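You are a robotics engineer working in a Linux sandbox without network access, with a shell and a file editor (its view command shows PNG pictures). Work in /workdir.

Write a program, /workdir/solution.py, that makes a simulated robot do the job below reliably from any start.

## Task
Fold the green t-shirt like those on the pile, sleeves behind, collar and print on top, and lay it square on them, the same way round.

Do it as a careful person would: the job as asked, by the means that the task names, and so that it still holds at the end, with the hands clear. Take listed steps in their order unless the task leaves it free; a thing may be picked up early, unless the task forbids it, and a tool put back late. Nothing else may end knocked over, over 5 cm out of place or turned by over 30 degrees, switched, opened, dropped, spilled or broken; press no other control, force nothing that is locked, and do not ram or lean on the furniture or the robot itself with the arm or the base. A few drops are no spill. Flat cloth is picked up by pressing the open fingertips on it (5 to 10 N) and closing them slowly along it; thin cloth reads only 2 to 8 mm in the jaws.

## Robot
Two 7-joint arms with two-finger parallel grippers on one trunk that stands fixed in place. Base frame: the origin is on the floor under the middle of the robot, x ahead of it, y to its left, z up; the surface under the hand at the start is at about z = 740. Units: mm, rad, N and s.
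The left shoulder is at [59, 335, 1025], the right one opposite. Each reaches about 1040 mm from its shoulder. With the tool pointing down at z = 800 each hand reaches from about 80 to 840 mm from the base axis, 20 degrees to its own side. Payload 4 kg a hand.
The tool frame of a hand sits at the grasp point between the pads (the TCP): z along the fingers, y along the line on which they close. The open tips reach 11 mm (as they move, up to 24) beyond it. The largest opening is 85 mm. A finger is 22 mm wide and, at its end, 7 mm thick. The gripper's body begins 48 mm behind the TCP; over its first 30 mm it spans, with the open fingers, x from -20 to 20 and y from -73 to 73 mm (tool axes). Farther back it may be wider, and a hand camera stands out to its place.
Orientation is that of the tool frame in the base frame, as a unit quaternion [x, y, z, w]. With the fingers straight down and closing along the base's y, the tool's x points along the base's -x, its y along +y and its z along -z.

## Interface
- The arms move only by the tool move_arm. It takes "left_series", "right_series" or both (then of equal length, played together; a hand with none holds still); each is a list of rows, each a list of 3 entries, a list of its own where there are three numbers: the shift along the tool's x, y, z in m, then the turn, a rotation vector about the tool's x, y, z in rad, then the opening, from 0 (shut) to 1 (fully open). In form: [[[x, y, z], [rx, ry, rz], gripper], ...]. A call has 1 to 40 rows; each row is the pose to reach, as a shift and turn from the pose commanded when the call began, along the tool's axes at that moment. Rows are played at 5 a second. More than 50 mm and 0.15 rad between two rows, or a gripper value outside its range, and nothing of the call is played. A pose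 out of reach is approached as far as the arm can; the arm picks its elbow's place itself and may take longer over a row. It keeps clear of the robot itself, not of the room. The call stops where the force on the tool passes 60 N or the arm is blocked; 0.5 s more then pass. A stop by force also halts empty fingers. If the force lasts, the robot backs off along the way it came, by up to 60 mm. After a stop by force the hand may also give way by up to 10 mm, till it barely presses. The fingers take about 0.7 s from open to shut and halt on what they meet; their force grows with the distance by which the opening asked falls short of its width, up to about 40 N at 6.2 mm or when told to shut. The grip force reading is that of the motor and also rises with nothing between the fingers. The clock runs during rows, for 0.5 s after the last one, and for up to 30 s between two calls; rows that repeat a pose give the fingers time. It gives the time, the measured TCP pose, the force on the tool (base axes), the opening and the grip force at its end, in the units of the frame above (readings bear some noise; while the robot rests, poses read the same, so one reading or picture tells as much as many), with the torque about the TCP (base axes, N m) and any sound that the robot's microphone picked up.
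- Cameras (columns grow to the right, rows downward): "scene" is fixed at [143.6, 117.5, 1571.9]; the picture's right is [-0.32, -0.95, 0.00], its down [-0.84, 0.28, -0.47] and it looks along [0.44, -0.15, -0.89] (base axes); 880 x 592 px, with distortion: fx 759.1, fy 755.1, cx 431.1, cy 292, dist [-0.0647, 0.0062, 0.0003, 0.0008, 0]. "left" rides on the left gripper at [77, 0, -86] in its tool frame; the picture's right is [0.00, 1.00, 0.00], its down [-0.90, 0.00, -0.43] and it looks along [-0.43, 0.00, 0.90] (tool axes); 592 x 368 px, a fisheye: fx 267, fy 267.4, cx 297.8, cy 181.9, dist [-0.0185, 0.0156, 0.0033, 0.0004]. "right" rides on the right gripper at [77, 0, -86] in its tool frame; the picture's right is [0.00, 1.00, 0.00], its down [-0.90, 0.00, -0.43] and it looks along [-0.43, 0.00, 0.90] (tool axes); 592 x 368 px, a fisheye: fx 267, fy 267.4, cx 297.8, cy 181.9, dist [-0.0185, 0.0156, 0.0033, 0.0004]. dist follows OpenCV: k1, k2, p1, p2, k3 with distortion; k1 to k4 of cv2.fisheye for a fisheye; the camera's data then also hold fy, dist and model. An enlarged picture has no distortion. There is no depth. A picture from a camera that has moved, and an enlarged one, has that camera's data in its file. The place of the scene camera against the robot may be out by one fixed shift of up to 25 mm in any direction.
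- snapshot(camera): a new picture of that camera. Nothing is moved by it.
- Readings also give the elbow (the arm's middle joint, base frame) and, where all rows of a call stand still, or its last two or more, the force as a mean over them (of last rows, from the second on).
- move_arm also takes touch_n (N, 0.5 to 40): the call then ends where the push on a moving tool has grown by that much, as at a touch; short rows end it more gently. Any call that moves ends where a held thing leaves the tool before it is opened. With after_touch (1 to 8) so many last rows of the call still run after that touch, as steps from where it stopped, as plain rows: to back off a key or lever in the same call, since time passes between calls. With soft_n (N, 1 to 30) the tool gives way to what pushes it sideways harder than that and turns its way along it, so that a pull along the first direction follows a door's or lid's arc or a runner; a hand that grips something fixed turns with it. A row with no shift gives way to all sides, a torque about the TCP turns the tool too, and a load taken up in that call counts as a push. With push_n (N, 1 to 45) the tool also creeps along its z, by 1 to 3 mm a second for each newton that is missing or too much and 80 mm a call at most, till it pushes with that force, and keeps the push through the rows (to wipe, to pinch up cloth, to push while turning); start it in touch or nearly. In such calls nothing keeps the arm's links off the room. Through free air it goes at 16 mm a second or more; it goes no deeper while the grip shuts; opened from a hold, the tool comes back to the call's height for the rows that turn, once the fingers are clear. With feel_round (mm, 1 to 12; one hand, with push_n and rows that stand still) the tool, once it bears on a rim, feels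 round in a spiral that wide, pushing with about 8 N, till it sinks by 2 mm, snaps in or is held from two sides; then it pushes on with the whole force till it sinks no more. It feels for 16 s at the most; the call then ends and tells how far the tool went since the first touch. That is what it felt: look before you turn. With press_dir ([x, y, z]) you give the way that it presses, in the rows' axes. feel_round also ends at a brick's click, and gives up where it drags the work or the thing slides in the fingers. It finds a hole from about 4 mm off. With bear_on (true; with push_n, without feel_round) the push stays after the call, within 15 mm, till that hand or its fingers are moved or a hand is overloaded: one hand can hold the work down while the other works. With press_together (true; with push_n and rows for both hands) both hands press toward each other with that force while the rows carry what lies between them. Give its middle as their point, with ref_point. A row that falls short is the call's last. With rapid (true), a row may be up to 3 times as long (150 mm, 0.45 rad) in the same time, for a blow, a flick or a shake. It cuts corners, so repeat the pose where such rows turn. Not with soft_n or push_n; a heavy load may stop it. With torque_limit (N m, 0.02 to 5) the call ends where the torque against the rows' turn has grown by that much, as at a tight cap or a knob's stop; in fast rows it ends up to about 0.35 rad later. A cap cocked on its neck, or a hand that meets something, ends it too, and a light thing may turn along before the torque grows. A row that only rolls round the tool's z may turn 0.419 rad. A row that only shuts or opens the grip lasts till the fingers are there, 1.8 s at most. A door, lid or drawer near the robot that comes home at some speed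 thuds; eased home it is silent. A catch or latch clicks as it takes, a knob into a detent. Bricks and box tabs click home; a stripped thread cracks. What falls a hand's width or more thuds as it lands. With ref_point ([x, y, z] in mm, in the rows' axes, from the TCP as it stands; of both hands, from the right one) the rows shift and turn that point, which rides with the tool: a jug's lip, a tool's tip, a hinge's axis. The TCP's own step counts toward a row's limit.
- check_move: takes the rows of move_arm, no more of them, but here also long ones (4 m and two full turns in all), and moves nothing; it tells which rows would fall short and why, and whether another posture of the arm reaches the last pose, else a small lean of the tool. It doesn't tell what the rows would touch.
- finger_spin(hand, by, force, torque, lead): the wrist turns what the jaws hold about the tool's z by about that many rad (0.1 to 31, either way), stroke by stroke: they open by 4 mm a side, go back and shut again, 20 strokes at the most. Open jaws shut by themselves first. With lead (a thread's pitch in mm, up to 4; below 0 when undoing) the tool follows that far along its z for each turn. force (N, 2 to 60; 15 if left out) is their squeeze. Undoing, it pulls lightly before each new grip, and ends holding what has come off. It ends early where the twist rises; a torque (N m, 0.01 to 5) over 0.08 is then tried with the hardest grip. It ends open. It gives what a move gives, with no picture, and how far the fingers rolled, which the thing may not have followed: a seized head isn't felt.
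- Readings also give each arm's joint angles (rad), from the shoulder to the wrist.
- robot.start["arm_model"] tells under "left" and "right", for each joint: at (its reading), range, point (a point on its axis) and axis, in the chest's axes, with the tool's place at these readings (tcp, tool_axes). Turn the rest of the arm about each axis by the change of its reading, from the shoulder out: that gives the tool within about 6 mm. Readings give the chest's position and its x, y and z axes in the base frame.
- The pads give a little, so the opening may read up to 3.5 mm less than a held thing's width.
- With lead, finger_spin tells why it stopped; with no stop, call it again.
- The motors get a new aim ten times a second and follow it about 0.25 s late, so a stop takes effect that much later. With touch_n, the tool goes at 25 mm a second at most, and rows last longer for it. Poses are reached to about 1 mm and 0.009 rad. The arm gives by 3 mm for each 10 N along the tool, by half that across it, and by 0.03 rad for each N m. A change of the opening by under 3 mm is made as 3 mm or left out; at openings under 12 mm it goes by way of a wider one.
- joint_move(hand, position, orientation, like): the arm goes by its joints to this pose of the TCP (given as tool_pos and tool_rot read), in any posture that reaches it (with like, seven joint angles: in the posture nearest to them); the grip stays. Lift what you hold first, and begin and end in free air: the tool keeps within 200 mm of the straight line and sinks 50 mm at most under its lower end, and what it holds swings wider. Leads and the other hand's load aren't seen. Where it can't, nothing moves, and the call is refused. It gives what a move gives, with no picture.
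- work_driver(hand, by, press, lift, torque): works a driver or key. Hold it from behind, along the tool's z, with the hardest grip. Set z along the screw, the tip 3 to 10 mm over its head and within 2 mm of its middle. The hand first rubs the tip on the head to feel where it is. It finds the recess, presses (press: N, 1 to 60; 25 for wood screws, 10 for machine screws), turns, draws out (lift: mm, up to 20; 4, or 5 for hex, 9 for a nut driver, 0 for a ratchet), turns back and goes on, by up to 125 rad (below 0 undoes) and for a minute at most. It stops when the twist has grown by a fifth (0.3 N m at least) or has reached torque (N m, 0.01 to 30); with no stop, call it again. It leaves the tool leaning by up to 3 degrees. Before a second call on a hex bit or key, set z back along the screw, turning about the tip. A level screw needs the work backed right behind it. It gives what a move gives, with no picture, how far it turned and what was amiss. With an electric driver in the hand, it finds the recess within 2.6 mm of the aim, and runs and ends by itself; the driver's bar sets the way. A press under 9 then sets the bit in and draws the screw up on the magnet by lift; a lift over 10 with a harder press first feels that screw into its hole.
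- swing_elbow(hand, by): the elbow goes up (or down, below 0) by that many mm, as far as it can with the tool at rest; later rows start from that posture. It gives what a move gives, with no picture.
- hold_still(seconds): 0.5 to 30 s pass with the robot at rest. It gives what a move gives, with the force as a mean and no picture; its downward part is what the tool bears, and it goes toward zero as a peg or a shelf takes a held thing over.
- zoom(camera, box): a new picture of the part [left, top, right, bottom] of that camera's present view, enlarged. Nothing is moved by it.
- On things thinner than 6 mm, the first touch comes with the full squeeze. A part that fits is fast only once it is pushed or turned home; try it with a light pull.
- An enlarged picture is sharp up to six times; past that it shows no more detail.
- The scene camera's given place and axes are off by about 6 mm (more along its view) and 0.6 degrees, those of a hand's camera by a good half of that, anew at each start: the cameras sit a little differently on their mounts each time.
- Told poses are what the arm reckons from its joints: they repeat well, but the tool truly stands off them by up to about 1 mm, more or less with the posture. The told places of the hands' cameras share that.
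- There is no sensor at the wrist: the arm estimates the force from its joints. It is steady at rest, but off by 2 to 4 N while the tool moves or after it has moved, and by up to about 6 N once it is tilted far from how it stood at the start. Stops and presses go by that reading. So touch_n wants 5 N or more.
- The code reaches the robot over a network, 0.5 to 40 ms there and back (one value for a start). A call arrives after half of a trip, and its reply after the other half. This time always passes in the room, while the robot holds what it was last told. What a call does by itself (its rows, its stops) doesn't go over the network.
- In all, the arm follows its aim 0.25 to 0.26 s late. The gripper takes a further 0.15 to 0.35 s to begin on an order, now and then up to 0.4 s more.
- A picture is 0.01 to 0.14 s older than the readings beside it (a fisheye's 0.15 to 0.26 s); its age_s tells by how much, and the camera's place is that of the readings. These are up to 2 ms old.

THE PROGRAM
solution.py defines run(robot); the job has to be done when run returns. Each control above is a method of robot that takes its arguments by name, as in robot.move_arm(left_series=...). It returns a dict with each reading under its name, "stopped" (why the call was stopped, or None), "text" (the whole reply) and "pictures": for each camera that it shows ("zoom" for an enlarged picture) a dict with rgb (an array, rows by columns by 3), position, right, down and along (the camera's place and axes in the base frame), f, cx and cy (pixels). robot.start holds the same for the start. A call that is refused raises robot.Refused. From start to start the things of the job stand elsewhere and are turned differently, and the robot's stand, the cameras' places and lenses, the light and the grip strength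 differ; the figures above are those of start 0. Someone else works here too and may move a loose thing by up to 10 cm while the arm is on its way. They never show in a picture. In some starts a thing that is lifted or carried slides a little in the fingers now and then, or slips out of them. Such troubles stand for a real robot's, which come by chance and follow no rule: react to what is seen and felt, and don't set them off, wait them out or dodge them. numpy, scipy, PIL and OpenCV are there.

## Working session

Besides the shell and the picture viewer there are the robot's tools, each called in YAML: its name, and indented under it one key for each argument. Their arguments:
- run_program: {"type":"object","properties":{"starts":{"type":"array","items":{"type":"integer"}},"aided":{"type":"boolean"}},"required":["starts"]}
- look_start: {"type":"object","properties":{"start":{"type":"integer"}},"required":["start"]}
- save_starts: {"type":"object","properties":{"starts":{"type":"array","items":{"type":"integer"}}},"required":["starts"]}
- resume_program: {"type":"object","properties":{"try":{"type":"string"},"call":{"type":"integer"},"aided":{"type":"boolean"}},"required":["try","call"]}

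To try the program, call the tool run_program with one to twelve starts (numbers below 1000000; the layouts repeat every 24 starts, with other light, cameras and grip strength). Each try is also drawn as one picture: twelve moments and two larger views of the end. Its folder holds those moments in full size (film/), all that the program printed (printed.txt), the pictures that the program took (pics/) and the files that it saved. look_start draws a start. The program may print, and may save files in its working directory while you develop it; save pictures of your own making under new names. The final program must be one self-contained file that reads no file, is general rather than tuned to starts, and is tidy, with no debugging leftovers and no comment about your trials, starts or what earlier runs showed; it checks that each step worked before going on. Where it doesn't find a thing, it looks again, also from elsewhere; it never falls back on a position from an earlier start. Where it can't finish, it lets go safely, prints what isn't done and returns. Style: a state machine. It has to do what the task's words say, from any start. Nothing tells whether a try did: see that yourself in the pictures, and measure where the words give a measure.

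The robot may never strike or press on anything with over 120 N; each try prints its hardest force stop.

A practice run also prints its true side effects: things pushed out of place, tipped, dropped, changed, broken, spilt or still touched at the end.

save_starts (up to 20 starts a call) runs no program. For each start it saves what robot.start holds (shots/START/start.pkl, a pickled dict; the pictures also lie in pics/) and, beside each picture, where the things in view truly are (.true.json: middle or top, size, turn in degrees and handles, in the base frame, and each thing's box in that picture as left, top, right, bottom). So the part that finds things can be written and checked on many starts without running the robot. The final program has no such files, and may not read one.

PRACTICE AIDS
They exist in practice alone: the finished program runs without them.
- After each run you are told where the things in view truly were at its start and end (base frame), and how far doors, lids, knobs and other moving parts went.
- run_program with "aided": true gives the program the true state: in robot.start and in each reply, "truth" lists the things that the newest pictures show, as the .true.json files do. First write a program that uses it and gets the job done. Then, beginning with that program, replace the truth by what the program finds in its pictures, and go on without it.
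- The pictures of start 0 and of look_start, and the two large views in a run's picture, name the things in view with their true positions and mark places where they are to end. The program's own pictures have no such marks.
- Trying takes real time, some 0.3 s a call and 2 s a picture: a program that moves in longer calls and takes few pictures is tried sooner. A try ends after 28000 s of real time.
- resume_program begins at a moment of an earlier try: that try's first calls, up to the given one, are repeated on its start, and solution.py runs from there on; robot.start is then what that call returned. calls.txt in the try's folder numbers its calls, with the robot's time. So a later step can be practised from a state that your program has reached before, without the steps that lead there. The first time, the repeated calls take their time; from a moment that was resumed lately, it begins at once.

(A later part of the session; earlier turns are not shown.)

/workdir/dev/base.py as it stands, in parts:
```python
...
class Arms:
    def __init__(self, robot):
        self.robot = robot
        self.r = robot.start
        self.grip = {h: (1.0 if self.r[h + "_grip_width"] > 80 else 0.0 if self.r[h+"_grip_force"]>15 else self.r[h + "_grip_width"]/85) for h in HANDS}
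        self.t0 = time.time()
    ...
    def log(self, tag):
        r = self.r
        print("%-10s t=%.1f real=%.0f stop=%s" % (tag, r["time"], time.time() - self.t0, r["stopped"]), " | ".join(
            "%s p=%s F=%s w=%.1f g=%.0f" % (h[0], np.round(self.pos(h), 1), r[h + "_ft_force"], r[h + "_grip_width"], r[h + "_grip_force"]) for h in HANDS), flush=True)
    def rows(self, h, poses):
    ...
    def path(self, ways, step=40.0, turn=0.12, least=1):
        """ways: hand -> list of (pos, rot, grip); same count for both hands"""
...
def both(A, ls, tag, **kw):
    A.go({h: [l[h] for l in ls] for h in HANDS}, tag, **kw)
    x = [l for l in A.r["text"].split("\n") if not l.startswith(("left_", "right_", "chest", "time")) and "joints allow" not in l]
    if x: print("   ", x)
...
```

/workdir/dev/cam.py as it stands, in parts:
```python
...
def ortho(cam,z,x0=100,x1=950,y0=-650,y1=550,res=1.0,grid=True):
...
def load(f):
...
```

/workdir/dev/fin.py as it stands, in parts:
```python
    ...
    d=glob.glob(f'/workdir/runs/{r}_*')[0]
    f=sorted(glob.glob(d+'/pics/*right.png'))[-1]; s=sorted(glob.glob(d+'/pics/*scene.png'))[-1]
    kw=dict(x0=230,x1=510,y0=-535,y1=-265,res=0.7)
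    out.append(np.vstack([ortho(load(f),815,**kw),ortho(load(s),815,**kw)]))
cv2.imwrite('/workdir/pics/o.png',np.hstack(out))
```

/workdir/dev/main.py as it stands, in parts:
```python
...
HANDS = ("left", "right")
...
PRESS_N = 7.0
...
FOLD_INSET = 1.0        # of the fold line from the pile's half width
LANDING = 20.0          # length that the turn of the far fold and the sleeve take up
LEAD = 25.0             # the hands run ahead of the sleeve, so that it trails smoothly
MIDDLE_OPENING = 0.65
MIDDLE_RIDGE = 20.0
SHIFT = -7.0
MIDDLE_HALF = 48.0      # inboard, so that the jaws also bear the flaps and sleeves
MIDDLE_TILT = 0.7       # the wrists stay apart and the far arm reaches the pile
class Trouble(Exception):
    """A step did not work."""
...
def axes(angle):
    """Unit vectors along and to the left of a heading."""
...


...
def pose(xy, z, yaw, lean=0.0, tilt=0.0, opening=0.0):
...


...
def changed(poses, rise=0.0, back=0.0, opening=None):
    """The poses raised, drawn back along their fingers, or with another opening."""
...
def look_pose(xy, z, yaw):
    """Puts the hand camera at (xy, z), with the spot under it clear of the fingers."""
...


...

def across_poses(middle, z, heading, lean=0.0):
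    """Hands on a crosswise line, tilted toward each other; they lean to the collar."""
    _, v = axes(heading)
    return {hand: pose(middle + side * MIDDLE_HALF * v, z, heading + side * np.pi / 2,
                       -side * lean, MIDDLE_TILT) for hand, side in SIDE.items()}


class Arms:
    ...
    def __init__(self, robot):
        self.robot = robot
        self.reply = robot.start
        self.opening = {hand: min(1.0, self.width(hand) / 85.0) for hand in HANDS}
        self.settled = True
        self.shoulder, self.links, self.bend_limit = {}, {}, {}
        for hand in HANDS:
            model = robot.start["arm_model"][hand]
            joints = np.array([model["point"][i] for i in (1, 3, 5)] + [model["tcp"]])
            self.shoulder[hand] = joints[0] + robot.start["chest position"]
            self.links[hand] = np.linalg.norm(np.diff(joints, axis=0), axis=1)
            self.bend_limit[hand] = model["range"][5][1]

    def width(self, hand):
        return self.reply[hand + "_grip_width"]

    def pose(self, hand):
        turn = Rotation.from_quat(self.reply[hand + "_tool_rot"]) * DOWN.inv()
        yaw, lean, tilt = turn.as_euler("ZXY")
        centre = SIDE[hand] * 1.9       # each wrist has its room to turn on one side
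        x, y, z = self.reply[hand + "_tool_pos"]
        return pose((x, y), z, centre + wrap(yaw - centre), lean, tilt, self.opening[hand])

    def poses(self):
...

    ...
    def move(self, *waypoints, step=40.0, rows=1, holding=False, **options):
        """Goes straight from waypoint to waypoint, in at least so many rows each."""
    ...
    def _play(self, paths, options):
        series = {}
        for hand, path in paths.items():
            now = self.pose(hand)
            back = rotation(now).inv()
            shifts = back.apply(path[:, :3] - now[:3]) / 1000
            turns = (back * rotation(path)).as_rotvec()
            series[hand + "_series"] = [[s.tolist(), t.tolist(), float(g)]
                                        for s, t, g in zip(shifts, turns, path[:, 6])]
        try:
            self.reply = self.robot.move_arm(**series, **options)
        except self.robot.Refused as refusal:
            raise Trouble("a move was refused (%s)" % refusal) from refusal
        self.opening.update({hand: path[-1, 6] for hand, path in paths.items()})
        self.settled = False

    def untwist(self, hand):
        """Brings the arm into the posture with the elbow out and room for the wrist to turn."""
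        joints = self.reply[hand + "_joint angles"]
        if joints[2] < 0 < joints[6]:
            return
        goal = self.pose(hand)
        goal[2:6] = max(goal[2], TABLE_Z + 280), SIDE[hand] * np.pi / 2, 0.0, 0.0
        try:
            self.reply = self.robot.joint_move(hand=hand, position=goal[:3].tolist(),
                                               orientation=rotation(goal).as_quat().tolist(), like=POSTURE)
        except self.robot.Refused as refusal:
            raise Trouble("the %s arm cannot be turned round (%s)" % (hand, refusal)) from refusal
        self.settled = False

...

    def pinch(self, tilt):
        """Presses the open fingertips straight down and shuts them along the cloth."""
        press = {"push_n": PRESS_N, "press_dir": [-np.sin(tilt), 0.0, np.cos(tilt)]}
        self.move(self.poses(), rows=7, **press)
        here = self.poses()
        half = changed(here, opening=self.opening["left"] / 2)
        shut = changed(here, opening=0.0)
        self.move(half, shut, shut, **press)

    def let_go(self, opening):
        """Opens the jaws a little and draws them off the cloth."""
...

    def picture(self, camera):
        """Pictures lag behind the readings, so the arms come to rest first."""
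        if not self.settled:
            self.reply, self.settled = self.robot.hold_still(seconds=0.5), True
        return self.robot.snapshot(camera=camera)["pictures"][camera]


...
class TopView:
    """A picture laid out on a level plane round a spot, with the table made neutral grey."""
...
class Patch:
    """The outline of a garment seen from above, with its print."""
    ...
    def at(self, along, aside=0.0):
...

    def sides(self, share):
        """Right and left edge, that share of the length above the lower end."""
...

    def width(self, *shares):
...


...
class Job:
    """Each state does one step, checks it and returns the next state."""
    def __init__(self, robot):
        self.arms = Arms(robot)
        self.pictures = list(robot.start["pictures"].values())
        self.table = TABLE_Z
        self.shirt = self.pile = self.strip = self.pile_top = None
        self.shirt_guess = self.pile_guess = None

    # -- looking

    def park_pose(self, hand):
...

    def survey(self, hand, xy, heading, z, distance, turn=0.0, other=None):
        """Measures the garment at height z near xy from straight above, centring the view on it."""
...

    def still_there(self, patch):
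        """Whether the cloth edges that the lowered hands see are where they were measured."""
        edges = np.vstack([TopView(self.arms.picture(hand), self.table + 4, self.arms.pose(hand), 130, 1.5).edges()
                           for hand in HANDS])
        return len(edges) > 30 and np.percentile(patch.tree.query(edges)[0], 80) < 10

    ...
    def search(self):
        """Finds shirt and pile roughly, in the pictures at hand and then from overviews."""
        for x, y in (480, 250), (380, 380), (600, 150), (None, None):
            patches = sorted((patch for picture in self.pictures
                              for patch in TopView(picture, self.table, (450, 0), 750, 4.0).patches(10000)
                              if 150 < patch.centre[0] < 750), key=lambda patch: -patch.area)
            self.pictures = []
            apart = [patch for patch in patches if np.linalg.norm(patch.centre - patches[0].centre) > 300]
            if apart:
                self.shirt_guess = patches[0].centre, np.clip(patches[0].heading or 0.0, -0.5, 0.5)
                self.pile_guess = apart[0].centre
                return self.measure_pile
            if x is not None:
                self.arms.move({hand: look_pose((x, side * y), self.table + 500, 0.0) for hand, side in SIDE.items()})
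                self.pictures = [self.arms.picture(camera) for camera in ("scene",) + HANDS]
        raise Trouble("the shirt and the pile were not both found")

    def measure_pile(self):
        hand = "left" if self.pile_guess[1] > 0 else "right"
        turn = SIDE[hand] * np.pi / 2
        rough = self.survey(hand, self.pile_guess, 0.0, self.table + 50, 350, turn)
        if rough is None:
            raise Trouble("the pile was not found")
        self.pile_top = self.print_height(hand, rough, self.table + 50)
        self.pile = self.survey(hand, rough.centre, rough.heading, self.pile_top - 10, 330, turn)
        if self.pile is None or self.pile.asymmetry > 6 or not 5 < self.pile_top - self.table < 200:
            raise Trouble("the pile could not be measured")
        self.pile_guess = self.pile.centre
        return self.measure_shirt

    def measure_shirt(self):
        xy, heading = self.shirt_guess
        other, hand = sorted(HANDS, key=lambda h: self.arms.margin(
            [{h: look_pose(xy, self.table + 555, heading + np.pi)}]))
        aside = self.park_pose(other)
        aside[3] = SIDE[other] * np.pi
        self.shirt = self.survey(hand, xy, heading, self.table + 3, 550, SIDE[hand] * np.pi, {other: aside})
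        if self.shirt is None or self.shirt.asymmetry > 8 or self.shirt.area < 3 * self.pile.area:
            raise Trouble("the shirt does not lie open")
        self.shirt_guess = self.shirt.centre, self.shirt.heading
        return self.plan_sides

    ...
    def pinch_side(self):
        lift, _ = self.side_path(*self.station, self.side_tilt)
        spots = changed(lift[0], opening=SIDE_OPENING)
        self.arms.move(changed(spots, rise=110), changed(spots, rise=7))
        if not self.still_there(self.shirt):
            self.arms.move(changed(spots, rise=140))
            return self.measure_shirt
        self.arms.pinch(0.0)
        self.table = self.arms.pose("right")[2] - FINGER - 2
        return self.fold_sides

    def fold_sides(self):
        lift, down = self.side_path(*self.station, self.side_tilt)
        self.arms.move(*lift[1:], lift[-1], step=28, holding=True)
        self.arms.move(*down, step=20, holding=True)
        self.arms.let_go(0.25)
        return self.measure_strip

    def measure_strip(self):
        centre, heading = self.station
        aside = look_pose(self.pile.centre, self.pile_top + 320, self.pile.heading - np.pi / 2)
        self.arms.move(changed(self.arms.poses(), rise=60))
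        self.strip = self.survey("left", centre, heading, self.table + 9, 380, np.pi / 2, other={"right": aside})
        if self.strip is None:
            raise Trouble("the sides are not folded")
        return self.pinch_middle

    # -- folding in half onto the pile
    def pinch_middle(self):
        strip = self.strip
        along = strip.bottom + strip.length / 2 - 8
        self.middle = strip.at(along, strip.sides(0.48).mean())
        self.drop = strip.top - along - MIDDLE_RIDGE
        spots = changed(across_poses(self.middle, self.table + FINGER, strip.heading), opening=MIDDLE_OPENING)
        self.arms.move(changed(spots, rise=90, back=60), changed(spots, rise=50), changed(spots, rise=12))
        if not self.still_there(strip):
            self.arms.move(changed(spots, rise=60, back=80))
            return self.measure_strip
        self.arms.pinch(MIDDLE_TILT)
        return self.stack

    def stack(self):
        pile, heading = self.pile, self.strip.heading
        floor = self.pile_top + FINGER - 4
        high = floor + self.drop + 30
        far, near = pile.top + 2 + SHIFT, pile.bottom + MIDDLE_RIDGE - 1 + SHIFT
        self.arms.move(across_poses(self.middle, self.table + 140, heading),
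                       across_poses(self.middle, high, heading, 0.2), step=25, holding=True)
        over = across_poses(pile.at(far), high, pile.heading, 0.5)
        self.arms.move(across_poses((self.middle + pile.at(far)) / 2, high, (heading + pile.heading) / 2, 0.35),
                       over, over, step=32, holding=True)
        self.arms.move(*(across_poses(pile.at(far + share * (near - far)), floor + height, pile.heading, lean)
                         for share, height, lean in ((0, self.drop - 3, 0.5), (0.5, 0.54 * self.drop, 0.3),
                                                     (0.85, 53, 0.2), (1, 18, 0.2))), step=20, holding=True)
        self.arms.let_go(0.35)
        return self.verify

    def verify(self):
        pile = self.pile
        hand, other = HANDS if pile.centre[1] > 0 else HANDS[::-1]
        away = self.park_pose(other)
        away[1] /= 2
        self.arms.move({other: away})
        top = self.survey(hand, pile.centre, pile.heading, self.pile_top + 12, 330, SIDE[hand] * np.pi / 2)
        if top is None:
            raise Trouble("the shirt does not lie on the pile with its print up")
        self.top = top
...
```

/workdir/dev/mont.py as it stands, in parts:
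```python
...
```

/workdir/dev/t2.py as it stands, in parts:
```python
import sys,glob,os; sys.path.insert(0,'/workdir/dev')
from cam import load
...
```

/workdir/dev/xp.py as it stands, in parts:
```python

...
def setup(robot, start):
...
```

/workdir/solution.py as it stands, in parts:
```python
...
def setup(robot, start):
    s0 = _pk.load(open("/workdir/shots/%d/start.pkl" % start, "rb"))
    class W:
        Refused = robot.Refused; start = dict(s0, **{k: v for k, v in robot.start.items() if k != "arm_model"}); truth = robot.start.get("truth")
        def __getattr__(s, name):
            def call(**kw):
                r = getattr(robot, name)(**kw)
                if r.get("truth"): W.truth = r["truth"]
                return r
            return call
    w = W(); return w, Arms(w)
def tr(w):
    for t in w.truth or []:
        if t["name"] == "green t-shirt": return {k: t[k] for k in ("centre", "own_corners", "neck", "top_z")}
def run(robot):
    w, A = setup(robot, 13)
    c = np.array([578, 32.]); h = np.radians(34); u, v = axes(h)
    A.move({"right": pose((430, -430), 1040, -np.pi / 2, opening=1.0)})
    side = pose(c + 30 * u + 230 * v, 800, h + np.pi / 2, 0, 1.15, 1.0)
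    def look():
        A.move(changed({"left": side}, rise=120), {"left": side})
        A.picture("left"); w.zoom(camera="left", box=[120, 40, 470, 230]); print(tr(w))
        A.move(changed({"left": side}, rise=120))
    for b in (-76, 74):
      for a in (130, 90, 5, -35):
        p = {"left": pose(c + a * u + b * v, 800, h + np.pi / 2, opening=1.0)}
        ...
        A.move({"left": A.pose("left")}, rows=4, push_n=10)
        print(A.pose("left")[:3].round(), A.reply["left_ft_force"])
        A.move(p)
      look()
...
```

```bash
cd /workdir; python3 - <<'E'
s=open('dev/main.py').read()
def rep(a,b):
    global s
    assert s.count(a)==1,(a,s.count(a))
    s=s.replace(a,b)
rep("LANDING = 20.0","LANDING = 6.0"); rep("LEAD = 25.0","LEAD = 28.0"); rep("SHIFT = -7.0","SHIFT = -2.0\nCREASE = (0.5, 0.59, 0.78)\nPAT = (0.28, 0.5, 0.7)"); rep("MIDDLE_HALF = 48.0","MIDDLE_HALF = 40.0")
rep('''def across_poses(middle, z, heading, lean=0.0):''','''def across_poses(middle, z, heading, lean=0.0, half=None):''')
rep('''    _, v = axes(heading)
    return {hand: pose(middle + side * MIDDLE_HALF * v,''','''    _, v = axes(heading)
    return {hand: pose(middle + side * (half or MIDDLE_HALF) * v,''')
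rep('''    def still_there(self, patch):''','''    def still_there(self, patch, z, radius):''')
rep('''TopView(self.arms.picture(hand), self.table + 4, self.arms.pose(hand), 130, 1.5)''','''TopView(self.arms.picture(hand), z, self.arms.pose(hand), radius, 1.5)''')
rep('''patch.tree.query(edges)[0], 80) < 10''','''patch.tree.query(edges)[0], 80) < 7 + radius / 35''')
rep("self.still_there(self.shirt)","self.still_there(self.shirt, self.table + 4, 130)")
rep("self.still_there(strip)","self.still_there(strip, self.table + 11, 260)")
rep('''    def pinch(self, tilt):
        """Presses the open fingertips straight down and shuts them along the cloth."""
        press = {"push_n": PRESS_N, "press_dir": [-np.sin(tilt), 0.0, np.cos(tilt)]}
        self.move(self.poses(), rows=7, **press)
        here = self.poses()
        half = changed(here, opening=self.opening["left"] / 2)
        shut = changed(here, opening=0.0)
        self.move(half, shut, shut, **press)
''','''    def press(self, tilt, *waypoints, rows=1):
        """Bears straight down on the cloth with the fingertips."""
        self.move(*waypoints, rows=rows, push_n=PRESS_N, press_dir=[-np.sin(tilt), 0.0, np.cos(tilt)])

    def pinch(self, tilt):
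        """Presses the open fingertips on the cloth and shuts them along it."""
        self.press(tilt, self.poses(), rows=7)
        half, shut = (changed(self.poses(), opening=opening) for opening in (self.opening["left"] / 2, 0.0))
        self.press(tilt, half, shut, shut)

    def pat(self, spots, clear):
        """Presses the cloth flat at each pair of poses in turn, rising by so much in between."""
        for spot in spots:
            self.move(changed(spot, rise=clear), spot, step=20)
            self.press(MIDDLE_TILT, self.poses(), rows=5)
            self.move(changed(spot, rise=clear))
''')
rep('''        aside = look_pose(self.pile.centre, self.pile_top + 320, self.pile.heading - np.pi / 2)
        self.arms.move(changed(self.arms.poses(), rise=60))
        self.strip = self.survey("left", centre, heading, self.table + 9, 380, np.pi / 2, other={"right": aside})
        if self.strip is None:
            raise Trouble("the sides are not folded")
        return self.pinch_middle
''','''        aside = across_poses(centre, self.table + 220, heading, half=260)["left"]
        aside[5:] = 0.3, MIDDLE_OPENING
        self.arms.move(changed(self.arms.poses(), rise=60))
        self.strip = self.survey("right", centre, heading, self.table + 9, 350, -np.pi / 2, other={"left": aside})
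        if self.strip is None:
            raise Trouble("the sides are not folded")
        return self.pinch_middle if self.creased or not CREASE else self.crease_sides

    def crease_sides(self):
        strip = self.strip
        spots = [changed(across_poses(strip.at(strip.bottom + share * strip.length, strip.sides(share).mean()),
                                      self.table + 23, strip.heading, half=strip.width(share) / 2 - 6), opening=1.0)
                 for share in CREASE]
        self.arms.move(changed(spots[0], rise=90, back=60))
        self.arms.pat(spots, 30)
        self.creased = True
        return self.measure_strip
''')
rep('''        self.shirt_guess = self.pile_guess = None
''','''        self.shirt_guess = self.pile_guess = None
        self.creased = False
''')
rep('''        self.arms.move(*(across_poses(pile.at(far + share''','''        for hand in HANDS: self.arms.picture(hand)
        self.arms.move(*(across_poses(pile.at(far + share''')
rep('''        self.arms.let_go(0.35)
        return self.verify
''','''        self.arms.let_go(0.35)
        return self.pat_down if PAT else self.verify

    def pat_down(self):
        pile = self.pile
        spots = [changed(across_poses(pile.at(pile.bottom + share * pile.length), self.pile_top + 32, pile.heading, half=70), opening=1.0)
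                 for share in PAT]
        self.arms.move(changed(spots[0], rise=80))
        self.arms.pat(spots, 42)
        self.arms.move(changed(self.arms.poses(), rise=50))
        return self.verify
''')
open('dev/main.py','w').write(s)
E
cat > dev/hook.py <<'E'


# ======== development wrapper
import time as _time
_run = run
def run(robot):
    import os, pickle
    t0 = _time.time(); n = [0]
    key = os.getcwd().split("start")[-1]
    LOG = open("log.txt", "w"); NOTE = open("notes.txt", "w")
    def note(*a): print(*a, file=NOTE); NOTE.flush()
    class W:
        start = robot.start; Refused = robot.Refused; truth = robot.start.get("truth")
        def __getattr__(s, name):
            def call(**kw):
                r = getattr(robot, name)(**kw); n[0] += 1
                if "truth" in r and r["truth"]: W.truth = r["truth"]
                if name in ("move_arm", "joint_move"):
                    x = [l for l in r["text"].split("\n") if not l.startswith(("left_", "right_", "chest", "time")) and "joints allow" not in l]
                    LOG.write("%d t=%.1f real=%.0f stop=%s %s %s\n" % (n[0], r["time"], _time.time() - t0, r["stopped"], " | ".join(
                        "%s p=%s F=%s w=%.1f g=%.0f" % (h[0], np.round(r[h + "_tool_pos"]), np.round(r[h + "_ft_force"]), r[h + "_grip_width"], r[h + "_grip_force"]) for h in HANDS), x or ""))
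                    LOG.flush()
                    if x or r["stopped"]: note("#%d" % n[0], r["stopped"], x)
                return HACK(W, name, kw, r) if HACK else r
            return call
    for k in ("*", key):
        if k in VARIANTS: globals().update(VARIANTS[k]); note("variant", VARIANTS[k])
    def side_views(job):
        p = job.pile; A = job.arms
        q = pose(p.at(0, 235), job.pile_top + 25, p.heading + np.pi / 2, 0, 1.25, 1.0)
        try:
            A.move({"left": changed({"left": q}, rise=120)["left"]}, {"left": q}); A.picture("left"); W().zoom(camera="left", box=[150, 60, 450, 250])
        except Exception as e: note("side view", repr(e))
    def rel(p):
        for t in W.truth or []:
            if t["name"] == "green t-shirt":
                f = lambda q: [int((np.array(q[:2]) - p.centre) @ a) for a in (p.u, p.v)] + [int(q[2])]
                return ("true %s neck %s mid %s top %d" % ([f(q) for q in t["own_corners"]], f(t["neck"]), f(t["centre"]), t["top_z"])).replace(", ", ",")
        return ""
    def show(p):
        return ("c=%s h=%.1f L=%.0f [%.0f,%.0f] asym=%.1f emb=%s sides=%s" % (p.centre.round().astype(int).tolist(), np.degrees(p.heading), p.length, p.bottom, p.top, p.asymmetry,
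            [int((p.emblem - p.centre) @ a) for a in (p.u, p.v)], [p.sides(s).round().astype(int).tolist() for s in (0.08, 0.3, 0.5, 0.7, 0.88)])).replace(", ", ",")
    def wrapped(name, f):
        def g(self):
            LOG.write("== %s\n" % name)
            d = {k: v for k, v in vars(self).items() if k not in ("arms", "pictures")}
            d = {k: (("Patch", vars(v)) if isinstance(v, Patch) else v) for k, v in d.items()}
            try: pickle.dump((name, d, {k: v for k, v in vars(self.arms).items() if k not in ("robot", "reply")}), open("state_%03d.pkl" % n[0], "wb"))
            except Exception as e: note("pickle", repr(e))
            try:
                return f(self)
            except Trouble as e:
                note("#%d %s: TROUBLE %s" % (n[0], name, e)); raise
            finally:
              try:
                if name == "measure_pile" and self.pile: note("#%d pile top %.0f" % (n[0], self.pile_top), show(self.pile))
                if name == "measure_shirt" and self.shirt: note("#%d shirt %s %s" % (n[0], show(self.shirt), rel(self.shirt)))
                if name == "plan_sides": note("plan %s tilt %s fold %.1f" % (self.station, self.side_tilt, self.fold))
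                if name == "measure_strip" and self.strip: note("#%d strip" % n[0], show(self.strip), rel(self.strip))
                if name == "verify" and getattr(self, "top", None): note("#%d top" % n[0], show(self.top), rel(self.pile)); SIDEVIEW and side_views(self)
              except Exception as e: note("hook", repr(e))
        g.__name__ = name
        return g
    for name in [k for k, f in vars(Job).items() if callable(f) and hasattr(f, "__code__") and f.__code__.co_argcount == 1 and not k.startswith("_")]:
        setattr(Job, name, wrapped(name, getattr(Job, name)))
    if RESUME:
        name, d, a = pickle.load(open(RESUME, "rb"))
        W.start = dict(pickle.load(open("/workdir/shots/%d/start.pkl" % (int(key) % 24), "rb")), **{k: v for k, v in robot.start.items() if k not in ("arm_model", "pictures")})
        def first(self):
            for k, v in d.items():
                if isinstance(v, tuple) and isinstance(v[0], str):
                    p = Patch.__new__(Patch); vars(p).update(v[1]); v = p
                setattr(self, k, v)
            vars(self.arms).update(a); self.pictures = []
            return getattr(self, RESUME_AT or name)
        Job.prepare = first
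    _run(W())
    note("real %.0f s" % (_time.time() - t0))
E
cat > dev/mk.sh <<'E'
#!/bin/bash
cd /workdir; cat dev/main.py dev/hook.py > solution.py; printf 'VARIANTS = {}\nSIDEVIEW = True\nRESUME = RESUME_AT = HACK = None\n%s\n' "$1" >> solution.py; python3 -c "import ast;ast.parse(open('/workdir/solution.py').read())"
E
cat > dev/res.py <<'E'
import sys,glob,re,os,json; sys.path.insert(0,'/workdir/dev')
from cam import *
def L(f):
    p=load(f); return {k:(np.array(v) if isinstance(v,list) else v) for k,v in p.items()}
tiles=[]; R=1.0
for d in [d for r in sys.argv[1:] for d in sorted(glob.glob(f'/workdir/runs/{r}*'),key=lambda d:int(d.split('start')[-1]))]:
    k=int(d.split('start')[-1])%24
    tr=[t for f in glob.glob(f'/workdir/shots/{k}/pics/*.true.json') for t in json.load(open(f))['things'] if t['name'].startswith('folded')]
    fs=sorted(glob.glob(d+'/pics/*right.png')); p=L(fs[-1])
    x,y=(max(tr,key=lambda t:t['centre'][2])['centre'][:2] if tr else p['position'][:2])
    im=ortho(p,815,x0=x-140,x1=x+140,y0=y-130,y1=y+130,res=R,grid=False)[:280,:260].copy()
    cv2.rectangle(im,(int((130-94.5)/R),int((140-114.5)/R)),(int((130+94.5)/R),int((140+114.5)/R)),(0,0,255),1)
    cv2.putText(im,os.path.basename(d),(4,14),0,0.5,(255,0,0),1)
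    z=sorted(glob.glob(d+'/pics/*zoom.png'))
    if z:
        z=cv2.imread(z[-1]); h=z.shape[0]; z=z[int(.08*h):int(.62*h),int(.08*h):int(.92*h)]; im=np.vstack([im,cv2.resize(z,(260,165),interpolation=cv2.INTER_AREA)])
    tiles.append(im)
H=max(t.shape[0] for t in tiles); tiles=[np.vstack([t,np.zeros((H-t.shape[0],260,3),np.uint8)]) for t in tiles]
n=min(6,len(tiles))
while len(tiles)%n: tiles.append(np.zeros_like(tiles[0]))
cv2.imwrite('/workdir/pics/o.png',np.vstack([np.hstack(tiles[i:i+n]) for i in range(0,len(tiles),n)]))
E
dev/mk.sh 'VARIANTS={"1":dict(CREASE=(),PAT=()),"3":dict(CREASE=(),PAT=()),"4":dict(PAT=()),"5":dict(PAT=()),"6":dict(CREASE=())}'
```

```text
(no output)
```

run_program:
  starts: [1,3,4,5,6,8]
  aided: true

```text
start 1: the program ran to its end; ended at 89 s after 52 calls; force stops 0; side effects: none; picture: runs/014_start1/film.png
truly, at the start (base frame, mm): green t-shirt middle [513.0, 56.0, 742.0], its own corners (two of the hem, then the upper outer ends) [[284.0, 226.0, 742.0], [279.0, -107.0, 742.0], [624.0, -198.0, 743.0], [632.0, 306.0, 743.0]], the middle of its top edge [716.0, 53.0, 742.0], 100% lying open; folded green t-shirt middle [371.0, -399.0, 792.0], turned -90.0 degrees; folded green t-shirt middle [377.0, -405.0, 771.0], turned -89.0 degrees; folded green t-shirt middle [380.0, -401.0, 750.0], turned -91.0 degrees
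truly, at the end (base frame, mm): green t-shirt middle [370.0, -396.0, 815.0], its own corners (two of the hem, then the upper outer ends) [[473.0, -358.0, 808.0], [471.0, -431.0, 812.0], [444.0, -376.0, 808.0], [411.0, -445.0, 829.0]], the middle of its top edge [478.0, -396.0, 808.0], 27% lying open; folded green t-shirt middle [371.0, -399.0, 792.0], turned -90.0 degrees; folded green t-shirt middle [380.0, -401.0, 750.0], turned -91.0 degrees; folded green t-shirt middle [377.0, -405.0, 771.0], turned -89.0 degrees
The shirt is folded and lies on the pile.

start 3: the program ran to its end; ended at 88 s after 52 calls; force stops 0; side effects: none; picture: runs/014_start3/film.png
truly, at the start (base frame, mm): green t-shirt middle [465.0, 83.0, 742.0], its own corners (two of the hem, then the upper outer ends) [[205.0, 201.0, 742.0], [271.0, -126.0, 742.0], [627.0, -141.0, 743.0], [528.0, 353.0, 743.0]], the middle of its top edge [664.0, 124.0, 742.0], 100% lying open; folded green t-shirt middle [371.0, -399.0, 792.0], turned -90.0 degrees; folded green t-shirt middle [377.0, -405.0, 771.0], turned -89.0 degrees; folded green t-shirt middle [380.0, -400.0, 750.0], turned -91.0 degrees
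truly, at the end (base frame, mm): green t-shirt middle [365.0, -393.0, 818.0], its own corners (two of the hem, then the upper outer ends) [[473.0, -345.0, 805.0], [455.0, -402.0, 820.0], [401.0, -389.0, 819.0], [400.0, -448.0, 833.0]], the middle of its top edge [474.0, -386.0, 805.0], 27% lying open; folded green t-shirt middle [371.0, -399.0, 792.0], turned -90.0 degrees; folded green t-shirt middle [380.0, -400.0, 750.0], turned -91.0 degrees; folded green t-shirt middle [377.0, -405.0, 771.0], turned -89.0 degrees
The shirt is folded and lies on the pile.

start 4: the program ran to its end; ended at 60 s after 38 calls; force stops 0; side effects: none; picture: runs/014_start4/film.png
truly, at the start (base frame, mm): green t-shirt middle [516.0, 60.0, 742.0], its own corners (two of the hem, then the upper outer ends) [[295.0, 240.0, 742.0], [275.0, -92.0, 742.0], [615.0, -199.0, 743.0], [646.0, 304.0, 743.0]], the middle of its top edge [719.0, 47.0, 742.0], 100% lying open; folded green t-shirt middle [371.0, -399.0, 792.0], turned -90.0 degrees; folded green t-shirt middle [377.0, -405.0, 771.0], turned -89.0 degrees; folded green t-shirt middle [380.0, -401.0, 750.0], turned -91.0 degrees
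truly, at the end (base frame, mm): green t-shirt middle [510.0, 47.0, 747.0], its own corners (two of the hem, then the upper outer ends) [[344.0, -112.0, 742.0], [383.0, -140.0, 742.0], [526.0, 172.0, 741.0], [624.0, 100.0, 746.0]], the middle of its top edge [638.0, 197.0, 742.0], 51% lying open
Not done: a move ended early (out of reach)

start 5: the program ran to its end; ended at 64 s after 38 calls; force stops 0; side effects: none; picture: runs/014_start5/film.png
truly, at the start (base frame, mm): green t-shirt middle [491.0, 34.0, 742.0], its own corners (two of the hem, then the upper outer ends) [[278.0, 224.0, 742.0], [243.0, -107.0, 742.0], [579.0, -229.0, 743.0], [632.0, 273.0, 743.0]], the middle of its top edge [693.0, 13.0, 742.0], 100% lying open; folded green t-shirt middle [371.0, -399.0, 792.0], turned -90.0 degrees; folded green t-shirt middle [377.0, -405.0, 771.0], turned -89.0 degrees; folded green t-shirt middle [380.0, -401.0, 750.0], turned -91.0 degrees
truly, at the end (base frame, mm): green t-shirt middle [505.0, 42.0, 747.0], its own corners (two of the hem, then the upper outer ends) [[344.0, -119.0, 742.0], [383.0, -152.0, 742.0], [516.0, 158.0, 741.0], [621.0, 100.0, 747.0]], the middle of its top edge [630.0, 194.0, 742.0], 53% lying open
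Not done: a move ended early (out of reach)

start 6: the program ran to its end; ended at 118 s after 64 calls; force stops 0; side effects: none; picture: runs/014_start6/film.png
truly, at the start (base frame, mm): green t-shirt middle [545.0, 120.0, 742.0], its own corners (two of the hem, then the upper outer ends) [[334.0, 312.0, 742.0], [296.0, -18.0, 742.0], [630.0, -143.0, 743.0], [688.0, 358.0, 743.0]], the middle of its top edge [747.0, 97.0, 742.0], 100% lying open; folded green t-shirt middle [421.0, -349.0, 792.0], turned -90.0 degrees; folded green t-shirt middle [427.0, -355.0, 771.0], turned -89.0 degrees; folded green t-shirt middle [430.0, -350.0, 750.0], turned -91.0 degrees
truly, at the end (base frame, mm): green t-shirt middle [413.0, -348.0, 815.0], its own corners (two of the hem, then the upper outer ends) [[514.0, -290.0, 809.0], [481.0, -366.0, 818.0], [470.0, -312.0, 817.0], [465.0, -392.0, 828.0]], the middle of its top edge [522.0, -361.0, 804.0], 27% lying open; folded green t-shirt middle [419.0, -349.0, 792.0], turned -90.0 degrees; folded green t-shirt middle [429.0, -350.0, 750.0], turned -91.0 degrees; folded green t-shirt middle [426.0, -355.0, 771.0], turned -89.0 degrees
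The shirt is folded and lies on the pile.

start 8: the program ran to its end; ended at 56 s after 31 calls; force stops 0; side effects: none; picture: runs/014_start8/film.png
truly, at the start (base frame, mm): green t-shirt middle [447.0, 37.0, 742.0], its own corners (two of the hem, then the upper outer ends) [[211.0, 198.0, 742.0], [220.0, -135.0, 742.0], [568.0, -212.0, 743.0], [555.0, 292.0, 743.0]], the middle of its top edge [650.0, 42.0, 742.0], 100% lying open; folded green t-shirt middle [371.0, -349.0, 792.0], turned -90.0 degrees; folded green t-shirt middle [377.0, -355.0, 771.0], turned -89.0 degrees; fusilli box middle [837.0, 530.0, 832.0], turned -99.0 degrees; folded green t-shirt middle [380.0, -351.0, 750.0], turned -91.0 degrees
truly, at the end (base frame, mm): green t-shirt middle [572.0, 77.0, 748.0], its own corners (two of the hem, then the upper outer ends) [[379.0, -55.0, 742.0], [413.0, -82.0, 742.0], [613.0, 198.0, 741.0], [688.0, 110.0, 746.0]], the middle of its top edge [722.0, 206.0, 742.0], 51% lying open; folded green t-shirt middle [371.0, -349.0, 792.0], turned -90.0 degrees
Not done: a move ended early (out of reach)
```

```bash
cd /workdir; for d in runs/014*; do echo "== $d"; grep -v "pile top\| shirt c=" $d/notes.txt | cut -c1-260; done; python3 dev/res.py 014
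```

```text
== runs/014_start1
variant {'CREASE': (), 'PAT': ()}
plan (array([500.,  30.]), 0.9) tilt 0.0 fold 89.1
#30 strip c=[503,42] h=51.0 L=445 [-214,230] asym=3.0 emb=[113,0] sides=[[-87,89],[-89,88],[-92,88],[-90,88],[-83,88]] true [[-219,20,742],[-212,-18,742],[115,63,741],[123,-51,745]] neck [211,-1,742] mid [12,0,747] top 766
#48 top c=[378,-394] h=-0.6 L=230 [-112,118] asym=3.7 emb=[-3,1] sides=[[-83,89],[-90,91],[-97,93],[-99,98],[-96,102]] true [[102,34,808],[99,-38,812],[73,16,808],[39,-51,829]] neck [107,-3,808] mid [0,-1,815] top 843
real 577 s
== runs/014_start3
variant {'CREASE': (), 'PAT': ()}
plan (array([500.,  30.]), 0.9) tilt 0.0 fold 88.9
#30 strip c=[502,40] h=51.2 L=447 [-214,232] asym=2.8 emb=[111,4] sides=[[-89,90],[-90,90],[-93,90],[-92,90],[-86,90]] true [[-216,21,742],[-208,-25,742],[116,53,741],[126,-59,748]] neck [215,1,742] mid [15,-2,747] top 764
#48 top c=[373,-392] h=2.8 L=228 [-110,118] asym=4.9 emb=[-2,4] sides=[[-84,90],[-91,91],[-97,95],[-109,97],[-79,99]] true [[105,48,805],[85,-8,820],[32,5,819],[29,-53,833]] neck [105,7,805] mid [-3,2,818] top 845
real 584 s
== runs/014_start4
variant {'PAT': ()}
plan (array([500.,  30.]), 0.9) tilt 0.0 fold 89.2
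#30 strip c=[506,36] h=51.9 L=432 [-209,223] asym=2.3 emb=[113,-7] sides=[[-87,88],[-87,86],[-88,88],[-88,86],[-81,89]] true [[-218,36,741],[-216,-11,742],[121,69,741],[123,-53,746]] neck [210,-6,742] mid [11,4,748] top 763
#38 None ['right hand out of reach, approached as far as the arm can: row 1 (row 1: joint 4 at its end (1 is at the shoulder); short by 13.0 mm and 0.0 rad)']
#38 crease_sides: TROUBLE a move ended early (out of reach)
real 336 s
== runs/014_start5
variant {'PAT': ()}
plan (array([500.,  30.]), 0.9) tilt 0.0 fold 89.4
#30 strip c=[497,24] h=52.2 L=435 [-210,226] asym=3.6 emb=[114,-3] sides=[[-88,91],[-90,90],[-92,85],[-89,89],[-81,90]] true [[-207,31,742],[-209,-18,742],[120,66,741],[135,-51,748]] neck [218,-4,742] mid [19,4,747] top 768
#38 None ['right hand out of reach, approached as far as the arm can: row 2 (row 2: joint 4 at its end (1 is at the shoulder); short by 16.0 mm and 0.0 rad)']
#38 crease_sides: TROUBLE a move ended early (out of reach)
real 372 s
== runs/014_start6
variant {'CREASE': ()}
plan (array([560.,  60.]), 0.75) tilt 0.5 fold 88.6
#31 strip c=[552,59] h=42.2 L=437 [-211,226] asym=2.2 emb=[114,-5] sides=[[-84,85],[-85,86],[-87,86],[-86,85],[-78,87]] true [[-209,18,742],[-206,-13,742],[128,66,741],[131,-43,745]] neck [220,-7,742] mid [21,0,748] top 765
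#60 top c=[413,-346] h=-0.9 L=227 [-111,116] asym=3.8 emb=[4,-12] sides=[[-85,88],[-91,84],[-93,92],[-93,97],[-85,99]] true [[101,52,809],[66,-22,818],[57,31,817],[50,-48,828]] neck [108,-18,804] mid [0,-3,815] top 834
real 694 s
== runs/014_start8
plan (array([560.,  60.]), 0.75) tilt 0.5 fold 89.1
#30 strip c=[564,70] h=41.9 L=435 [-212,223] asym=2.2 emb=[113,-3] sides=[[-86,86],[-86,87],[-88,88],[-88,86],[-85,88]] true [[-221,30,742],[-214,-11,742],[121,63,741],[118,-52,746]] neck [208,-3,742] mid [10,0,748] top 766
#31 None ['right hand out of reach, approached as far as the arm can: row 5 (row 5: joint 4 at its end (1 is at the shoulder); short by 22.0 mm and 0.087 rad)']
#31 crease_sides: TROUBLE a move ended early (out of reach)
real 317 s
```

View /workdir/pics/o.png

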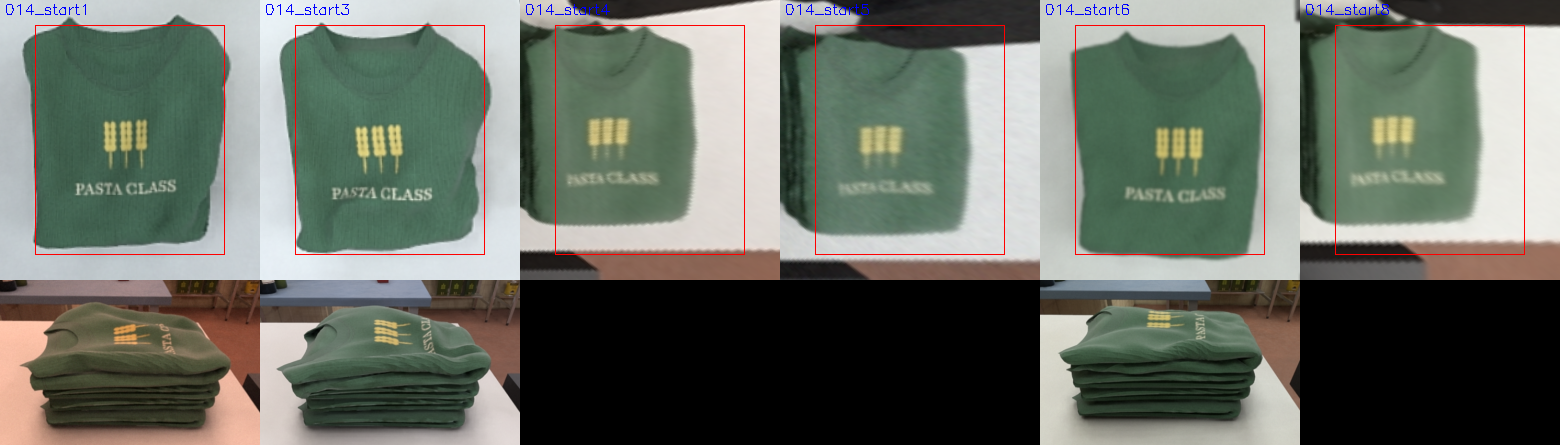

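```bash
cd /workdir; python3 - <<'E'
s=open('dev/main.py').read()
def rep(a,b):
    global s
    assert s.count(a)==1,(a,s.count(a))
    s=s.replace(a,b)
a=s.index("        spots = [changed(across_poses(strip.at(strip.bottom + share"); b=s.index("        self.creased = True")
s=s[:a]+'''        spots = [{"left": pose(strip.at(strip.bottom + share * strip.length, strip.sides(share)[edge] - 14 * (2 * edge - 1)),
                               self.table + 17, strip.heading + np.pi / 2, opening=1.0)} for edge in (0, 1) for share in CREASE]
        self.arms.move({"right": self.park_pose("right")})
        self.arms.move(changed(spots[0], rise=90))
        self.arms.pat(spots, 34, 0.0)
'''+s[b:]
rep("def pat(self, spots, clear):","def pat(self, spots, clear, tilt):")
rep("self.press(MIDDLE_TILT, self.poses(), rows=5)","self.press(tilt, {hand: self.pose(hand) for hand in spot}, rows=5)")
rep("self.arms.pat(spots, 42)","self.arms.pat(spots, 42, MIDDLE_TILT)")
rep("CREASE = (0.5, 0.59, 0.78)","CREASE = (0.42, 0.5, 0.72, 0.79)")
open('dev/main.py','w').write(s)
E
ls runs/014_start3/*.pkl | xargs -n1 basename | tr '\n' ' '; dev/mk.sh 'RESUME="/workdir/runs/014_start3/state_030.pkl"; RESUME_AT="crease_sides"'
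```

```text
state_000.pkl state_013.pkl state_016.pkl state_022.pkl state_026.pkl state_030.pkl state_036.pkl state_044.pkl 
```

resume_program:
  try: "014_start3"
  call: 30
  aided: true

```text
start 3: the program ran to its end; ended at 148 s after 63 calls; force stops 0; side effects: none; picture: runs/015_start3/film.png
truly, at the start (base frame, mm): green t-shirt middle [465.0, 83.0, 742.0], its own corners (two of the hem, then the upper outer ends) [[205.0, 201.0, 742.0], [271.0, -126.0, 742.0], [627.0, -141.0, 743.0], [528.0, 353.0, 743.0]], the middle of its top edge [664.0, 124.0, 742.0], 100% lying open; folded green t-shirt middle [371.0, -399.0, 792.0], turned -90.0 degrees; folded green t-shirt middle [377.0, -405.0, 771.0], turned -89.0 degrees; folded green t-shirt middle [380.0, -400.0, 750.0], turned -91.0 degrees
truly, at the end (base frame, mm): green t-shirt middle [365.0, -392.0, 814.0], its own corners (two of the hem, then the upper outer ends) [[463.0, -331.0, 804.0], [433.0, -421.0, 818.0], [427.0, -376.0, 809.0], [415.0, -434.0, 829.0]], the middle of its top edge [479.0, -380.0, 804.0], 28% lying open; folded green t-shirt middle [371.0, -399.0, 792.0], turned -90.0 degrees; folded green t-shirt middle [380.0, -400.0, 750.0], turned -91.0 degrees; folded green t-shirt middle [377.0, -405.0, 771.0], turned -89.0 degrees
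The shirt is folded and lies on the pile.
```

```bash
cd /workdir; dev/mk.sh 'RESUME="/workdir/runs/014_start3/state_030.pkl"'
```

```text
(no output)
```

resume_program:
  try: "014_start3"
  call: 30
  aided: true

```text
start 3: the program ran to its end; ended at 98 s after 33 calls; force stops 0; side effects: none; picture: runs/016_start3/film.png
truly, at the start (base frame, mm): green t-shirt middle [465.0, 83.0, 742.0], its own corners (two of the hem, then the upper outer ends) [[205.0, 201.0, 742.0], [271.0, -126.0, 742.0], [627.0, -141.0, 743.0], [528.0, 353.0, 743.0]], the middle of its top edge [664.0, 124.0, 742.0], 100% lying open; folded green t-shirt middle [371.0, -399.0, 792.0], turned -90.0 degrees; folded green t-shirt middle [377.0, -405.0, 771.0], turned -89.0 degrees; folded green t-shirt middle [380.0, -400.0, 750.0], turned -91.0 degrees
truly, at the end (base frame, mm): green t-shirt middle [363.0, -395.0, 817.0], its own corners (two of the hem, then the upper outer ends) [[473.0, -341.0, 806.0], [447.0, -412.0, 814.0], [404.0, -413.0, 818.0], [402.0, -450.0, 828.0]], the middle of its top edge [471.0, -400.0, 804.0], 27% lying open; folded green t-shirt middle [371.0, -399.0, 792.0], turned -90.0 degrees; folded green t-shirt middle [380.0, -400.0, 750.0], turned -91.0 degrees; folded green t-shirt middle [377.0, -405.0, 771.0], turned -89.0 degrees
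The shirt is folded and lies on the pile.
```

```bash
cd /workdir; for d in runs/015* runs/016*; do echo "== $d"; grep -v "pile top\| shirt c=" $d/notes.txt | cut -c1-260; done; python3 dev/res.py 014_start3 015 016; ls runs/016*/pics/*.png | xargs -n1 basename | tr '\n' ' '; python3 dev/mont.py runs/016_start3 '[t]' 2 48 58; python3 -c "
import cv2,numpy as np
a=cv2.imread('pics/o.png');b=cv2.imread('pics/m.png');w=max(a.shape[1],b.shape[1])
cv2.imwrite('pics/o.png',np.vstack([np.pad(x,((0,0),(0,w-x.shape[1]),(0,0))) for x in (a,b)]))"
```

```text
== runs/015_start3
#30 strip c=[502,39] h=51.1 L=437 [-212,226] asym=3.2 emb=[110,4] sides=[[-88,91],[-91,91],[-95,91],[-92,90],[-87,91]] true [[-213,22,742],[-207,-25,742],[117,53,741],[127,-59,747]] neck [214,0,742] mid [16,-2,746] top 763
#59 top c=[373,-389] h=5.5 L=235 [-112,123] asym=3.0 emb=[0,5] sides=[[-87,92],[-94,94],[-99,97],[-101,101],[-76,97]] true [[95,62,804],[63,-26,818],[58,18,809],[45,-39,829]] neck [110,13,804] mid [-3,3,814] top 835
real 585 s
== runs/016_start3
#29 top c=[370,-395] h=0.9 L=226 [-109,117] asym=3.3 emb=[0,-1] sides=[[-86,91],[-91,88],[-97,91],[-97,97],[-83,96]] true [[105,52,806],[77,-18,814],[34,-18,818],[31,-55,828]] neck [102,-6,804] mid [-5,0,817] top 842
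real 327 s
039_right.png 043_left.png 044_right.png 052_left.png 053_right.png 076_right.png 079_left.png 080_zoom.png 
```

View /workdir/pics/o.png

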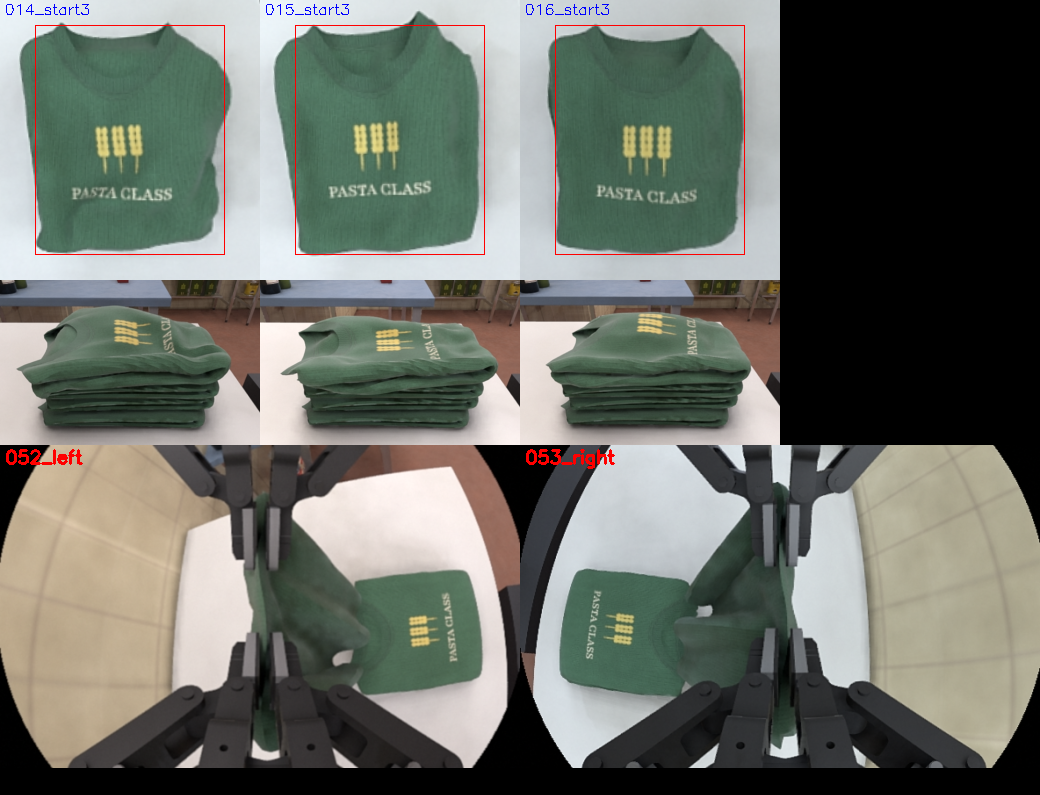

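```bash
cd /workdir; cat > dev/e8.py <<'E'
def run(robot):
    w, A = setup(robot, 3)
    c = np.array([371, -395.]); h = 0.02; u, v = axes(h)
    def top():
        A.move({"left": pose((430, 100), 1040, np.pi / 2, opening=1.0), "right": look_pose(c, 1140, -np.pi / 2)}); A.picture("right"); print(tr(w))
    def sp(a, half, z, g=0.5): return changed(across_poses(c + a * u, z, h, half=half), opening=g)
    A.move(sp(55, 150, 960))
    for a in (65, -10):
        A.move(sp(a, 140, 880), sp(a, 135, 827)); A.move(sp(a, 92, 827), sp(a, 92, 827), step=10); print(A.reply["left_ft_force"], A.reply["right_ft_force"])
        A.move(sp(a, 135, 832))
    A.move(sp(0, 140, 960)); top()
    A.move(sp(-50, 90, 960, 1.0))
    A.pat([sp(a, 70, 830, 1.0) for a in (-46, 3, 47)], 42, MIDDLE_TILT)
    A.move(sp(0, 140, 960)); top()
    side = pose(c + [0, 235], 823, np.pi / 2, 0, 1.25, 1.0)
    A.move(changed({"left": side}, rise=120), {"left": side}); A.picture("left"); w.zoom(camera="left", box=[150, 60, 450, 250])
E
cat dev/main.py dev/xp.py dev/e8.py > solution.py
cat > dev/tops.py <<'E'
import sys,glob,os,json; sys.path.insert(0,'/workdir/dev')
from cam import *
def L(f):
    p=load(f); return {k:(np.array(v) if isinstance(v,list) else v) for k,v in p.items()}
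x,y=float(sys.argv[2]),float(sys.argv[3]); t=[]
for f in sorted(glob.glob(sys.argv[1]+'/pics/*right.png')):
    im=ortho(L(f),822,x0=x-140,x1=x+140,y0=y-130,y1=y+130,res=.75,grid=False)[:373,:346].copy()
    cv2.rectangle(im,(47,34),(299,339),(0,0,255),1); t.append(im)
for f in sorted(glob.glob(sys.argv[1]+'/pics/*zoom.png')): t.append(cv2.resize(cv2.imread(f),(373,373),interpolation=cv2.INTER_AREA))
cv2.imwrite('/workdir/pics/o.png',np.hstack(t))
E
```

```text
(no output)
```

resume_program:
  try: "014_start3"
  call: 48
  aided: true

```text
start 3: the program ran to its end; ended at 128 s after 29 calls; force stops 0; side effects: none; picture: runs/017_start3/film.png
truly, at the start (base frame, mm): green t-shirt middle [465.0, 83.0, 742.0], its own corners (two of the hem, then the upper outer ends) [[205.0, 201.0, 742.0], [271.0, -126.0, 742.0], [627.0, -141.0, 743.0], [528.0, 353.0, 743.0]], the middle of its top edge [664.0, 124.0, 742.0], 100% lying open; folded green t-shirt middle [371.0, -399.0, 792.0], turned -90.0 degrees; folded green t-shirt middle [377.0, -405.0, 771.0], turned -89.0 degrees; folded green t-shirt middle [380.0, -400.0, 750.0], turned -91.0 degrees
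truly, at the end (base frame, mm): green t-shirt middle [365.0, -394.0, 816.0], its own corners (two of the hem, then the upper outer ends) [[473.0, -346.0, 805.0], [456.0, -404.0, 819.0], [402.0, -388.0, 819.0], [400.0, -450.0, 828.0]], the middle of its top edge [474.0, -389.0, 805.0], 27% lying open; folded green t-shirt middle [371.0, -399.0, 792.0], turned -90.0 degrees; folded green t-shirt middle [380.0, -400.0, 750.0], turned -91.0 degrees; folded green t-shirt middle [377.0, -405.0, 771.0], turned -89.0 degrees
[0.2, -0.2, 3.1] [0.3, -0.8, -1.3]
[0.4, -0.9, 2.5] [0.6, -1.4, -1.5]
{'centre': [365.0, -393.0, 818.0], 'own_corners': [[473.0, -346.0, 805.0], [455.0, -403.0, 820.0], [401.0, -389.0, 819.0], [400.0, -448.0, 834.0]], 'neck': [474.0, -387.0, 805.0], 'top_z': 846.0}
{'centre': [365.0, -394.0, 816.0], 'own_corners': [[473.0, -346.0, 805.0], [456.0, -404.0, 819.0], [402.0, -388.0, 819.0], [400.0, -450.0, 828.0]], 'neck': [474.0, -389.0, 805.0], 'top_z': 839.0}
```

```bash
cd /workdir; python3 dev/tops.py runs/017_start3 371 -399
```

```text
(no output)
```

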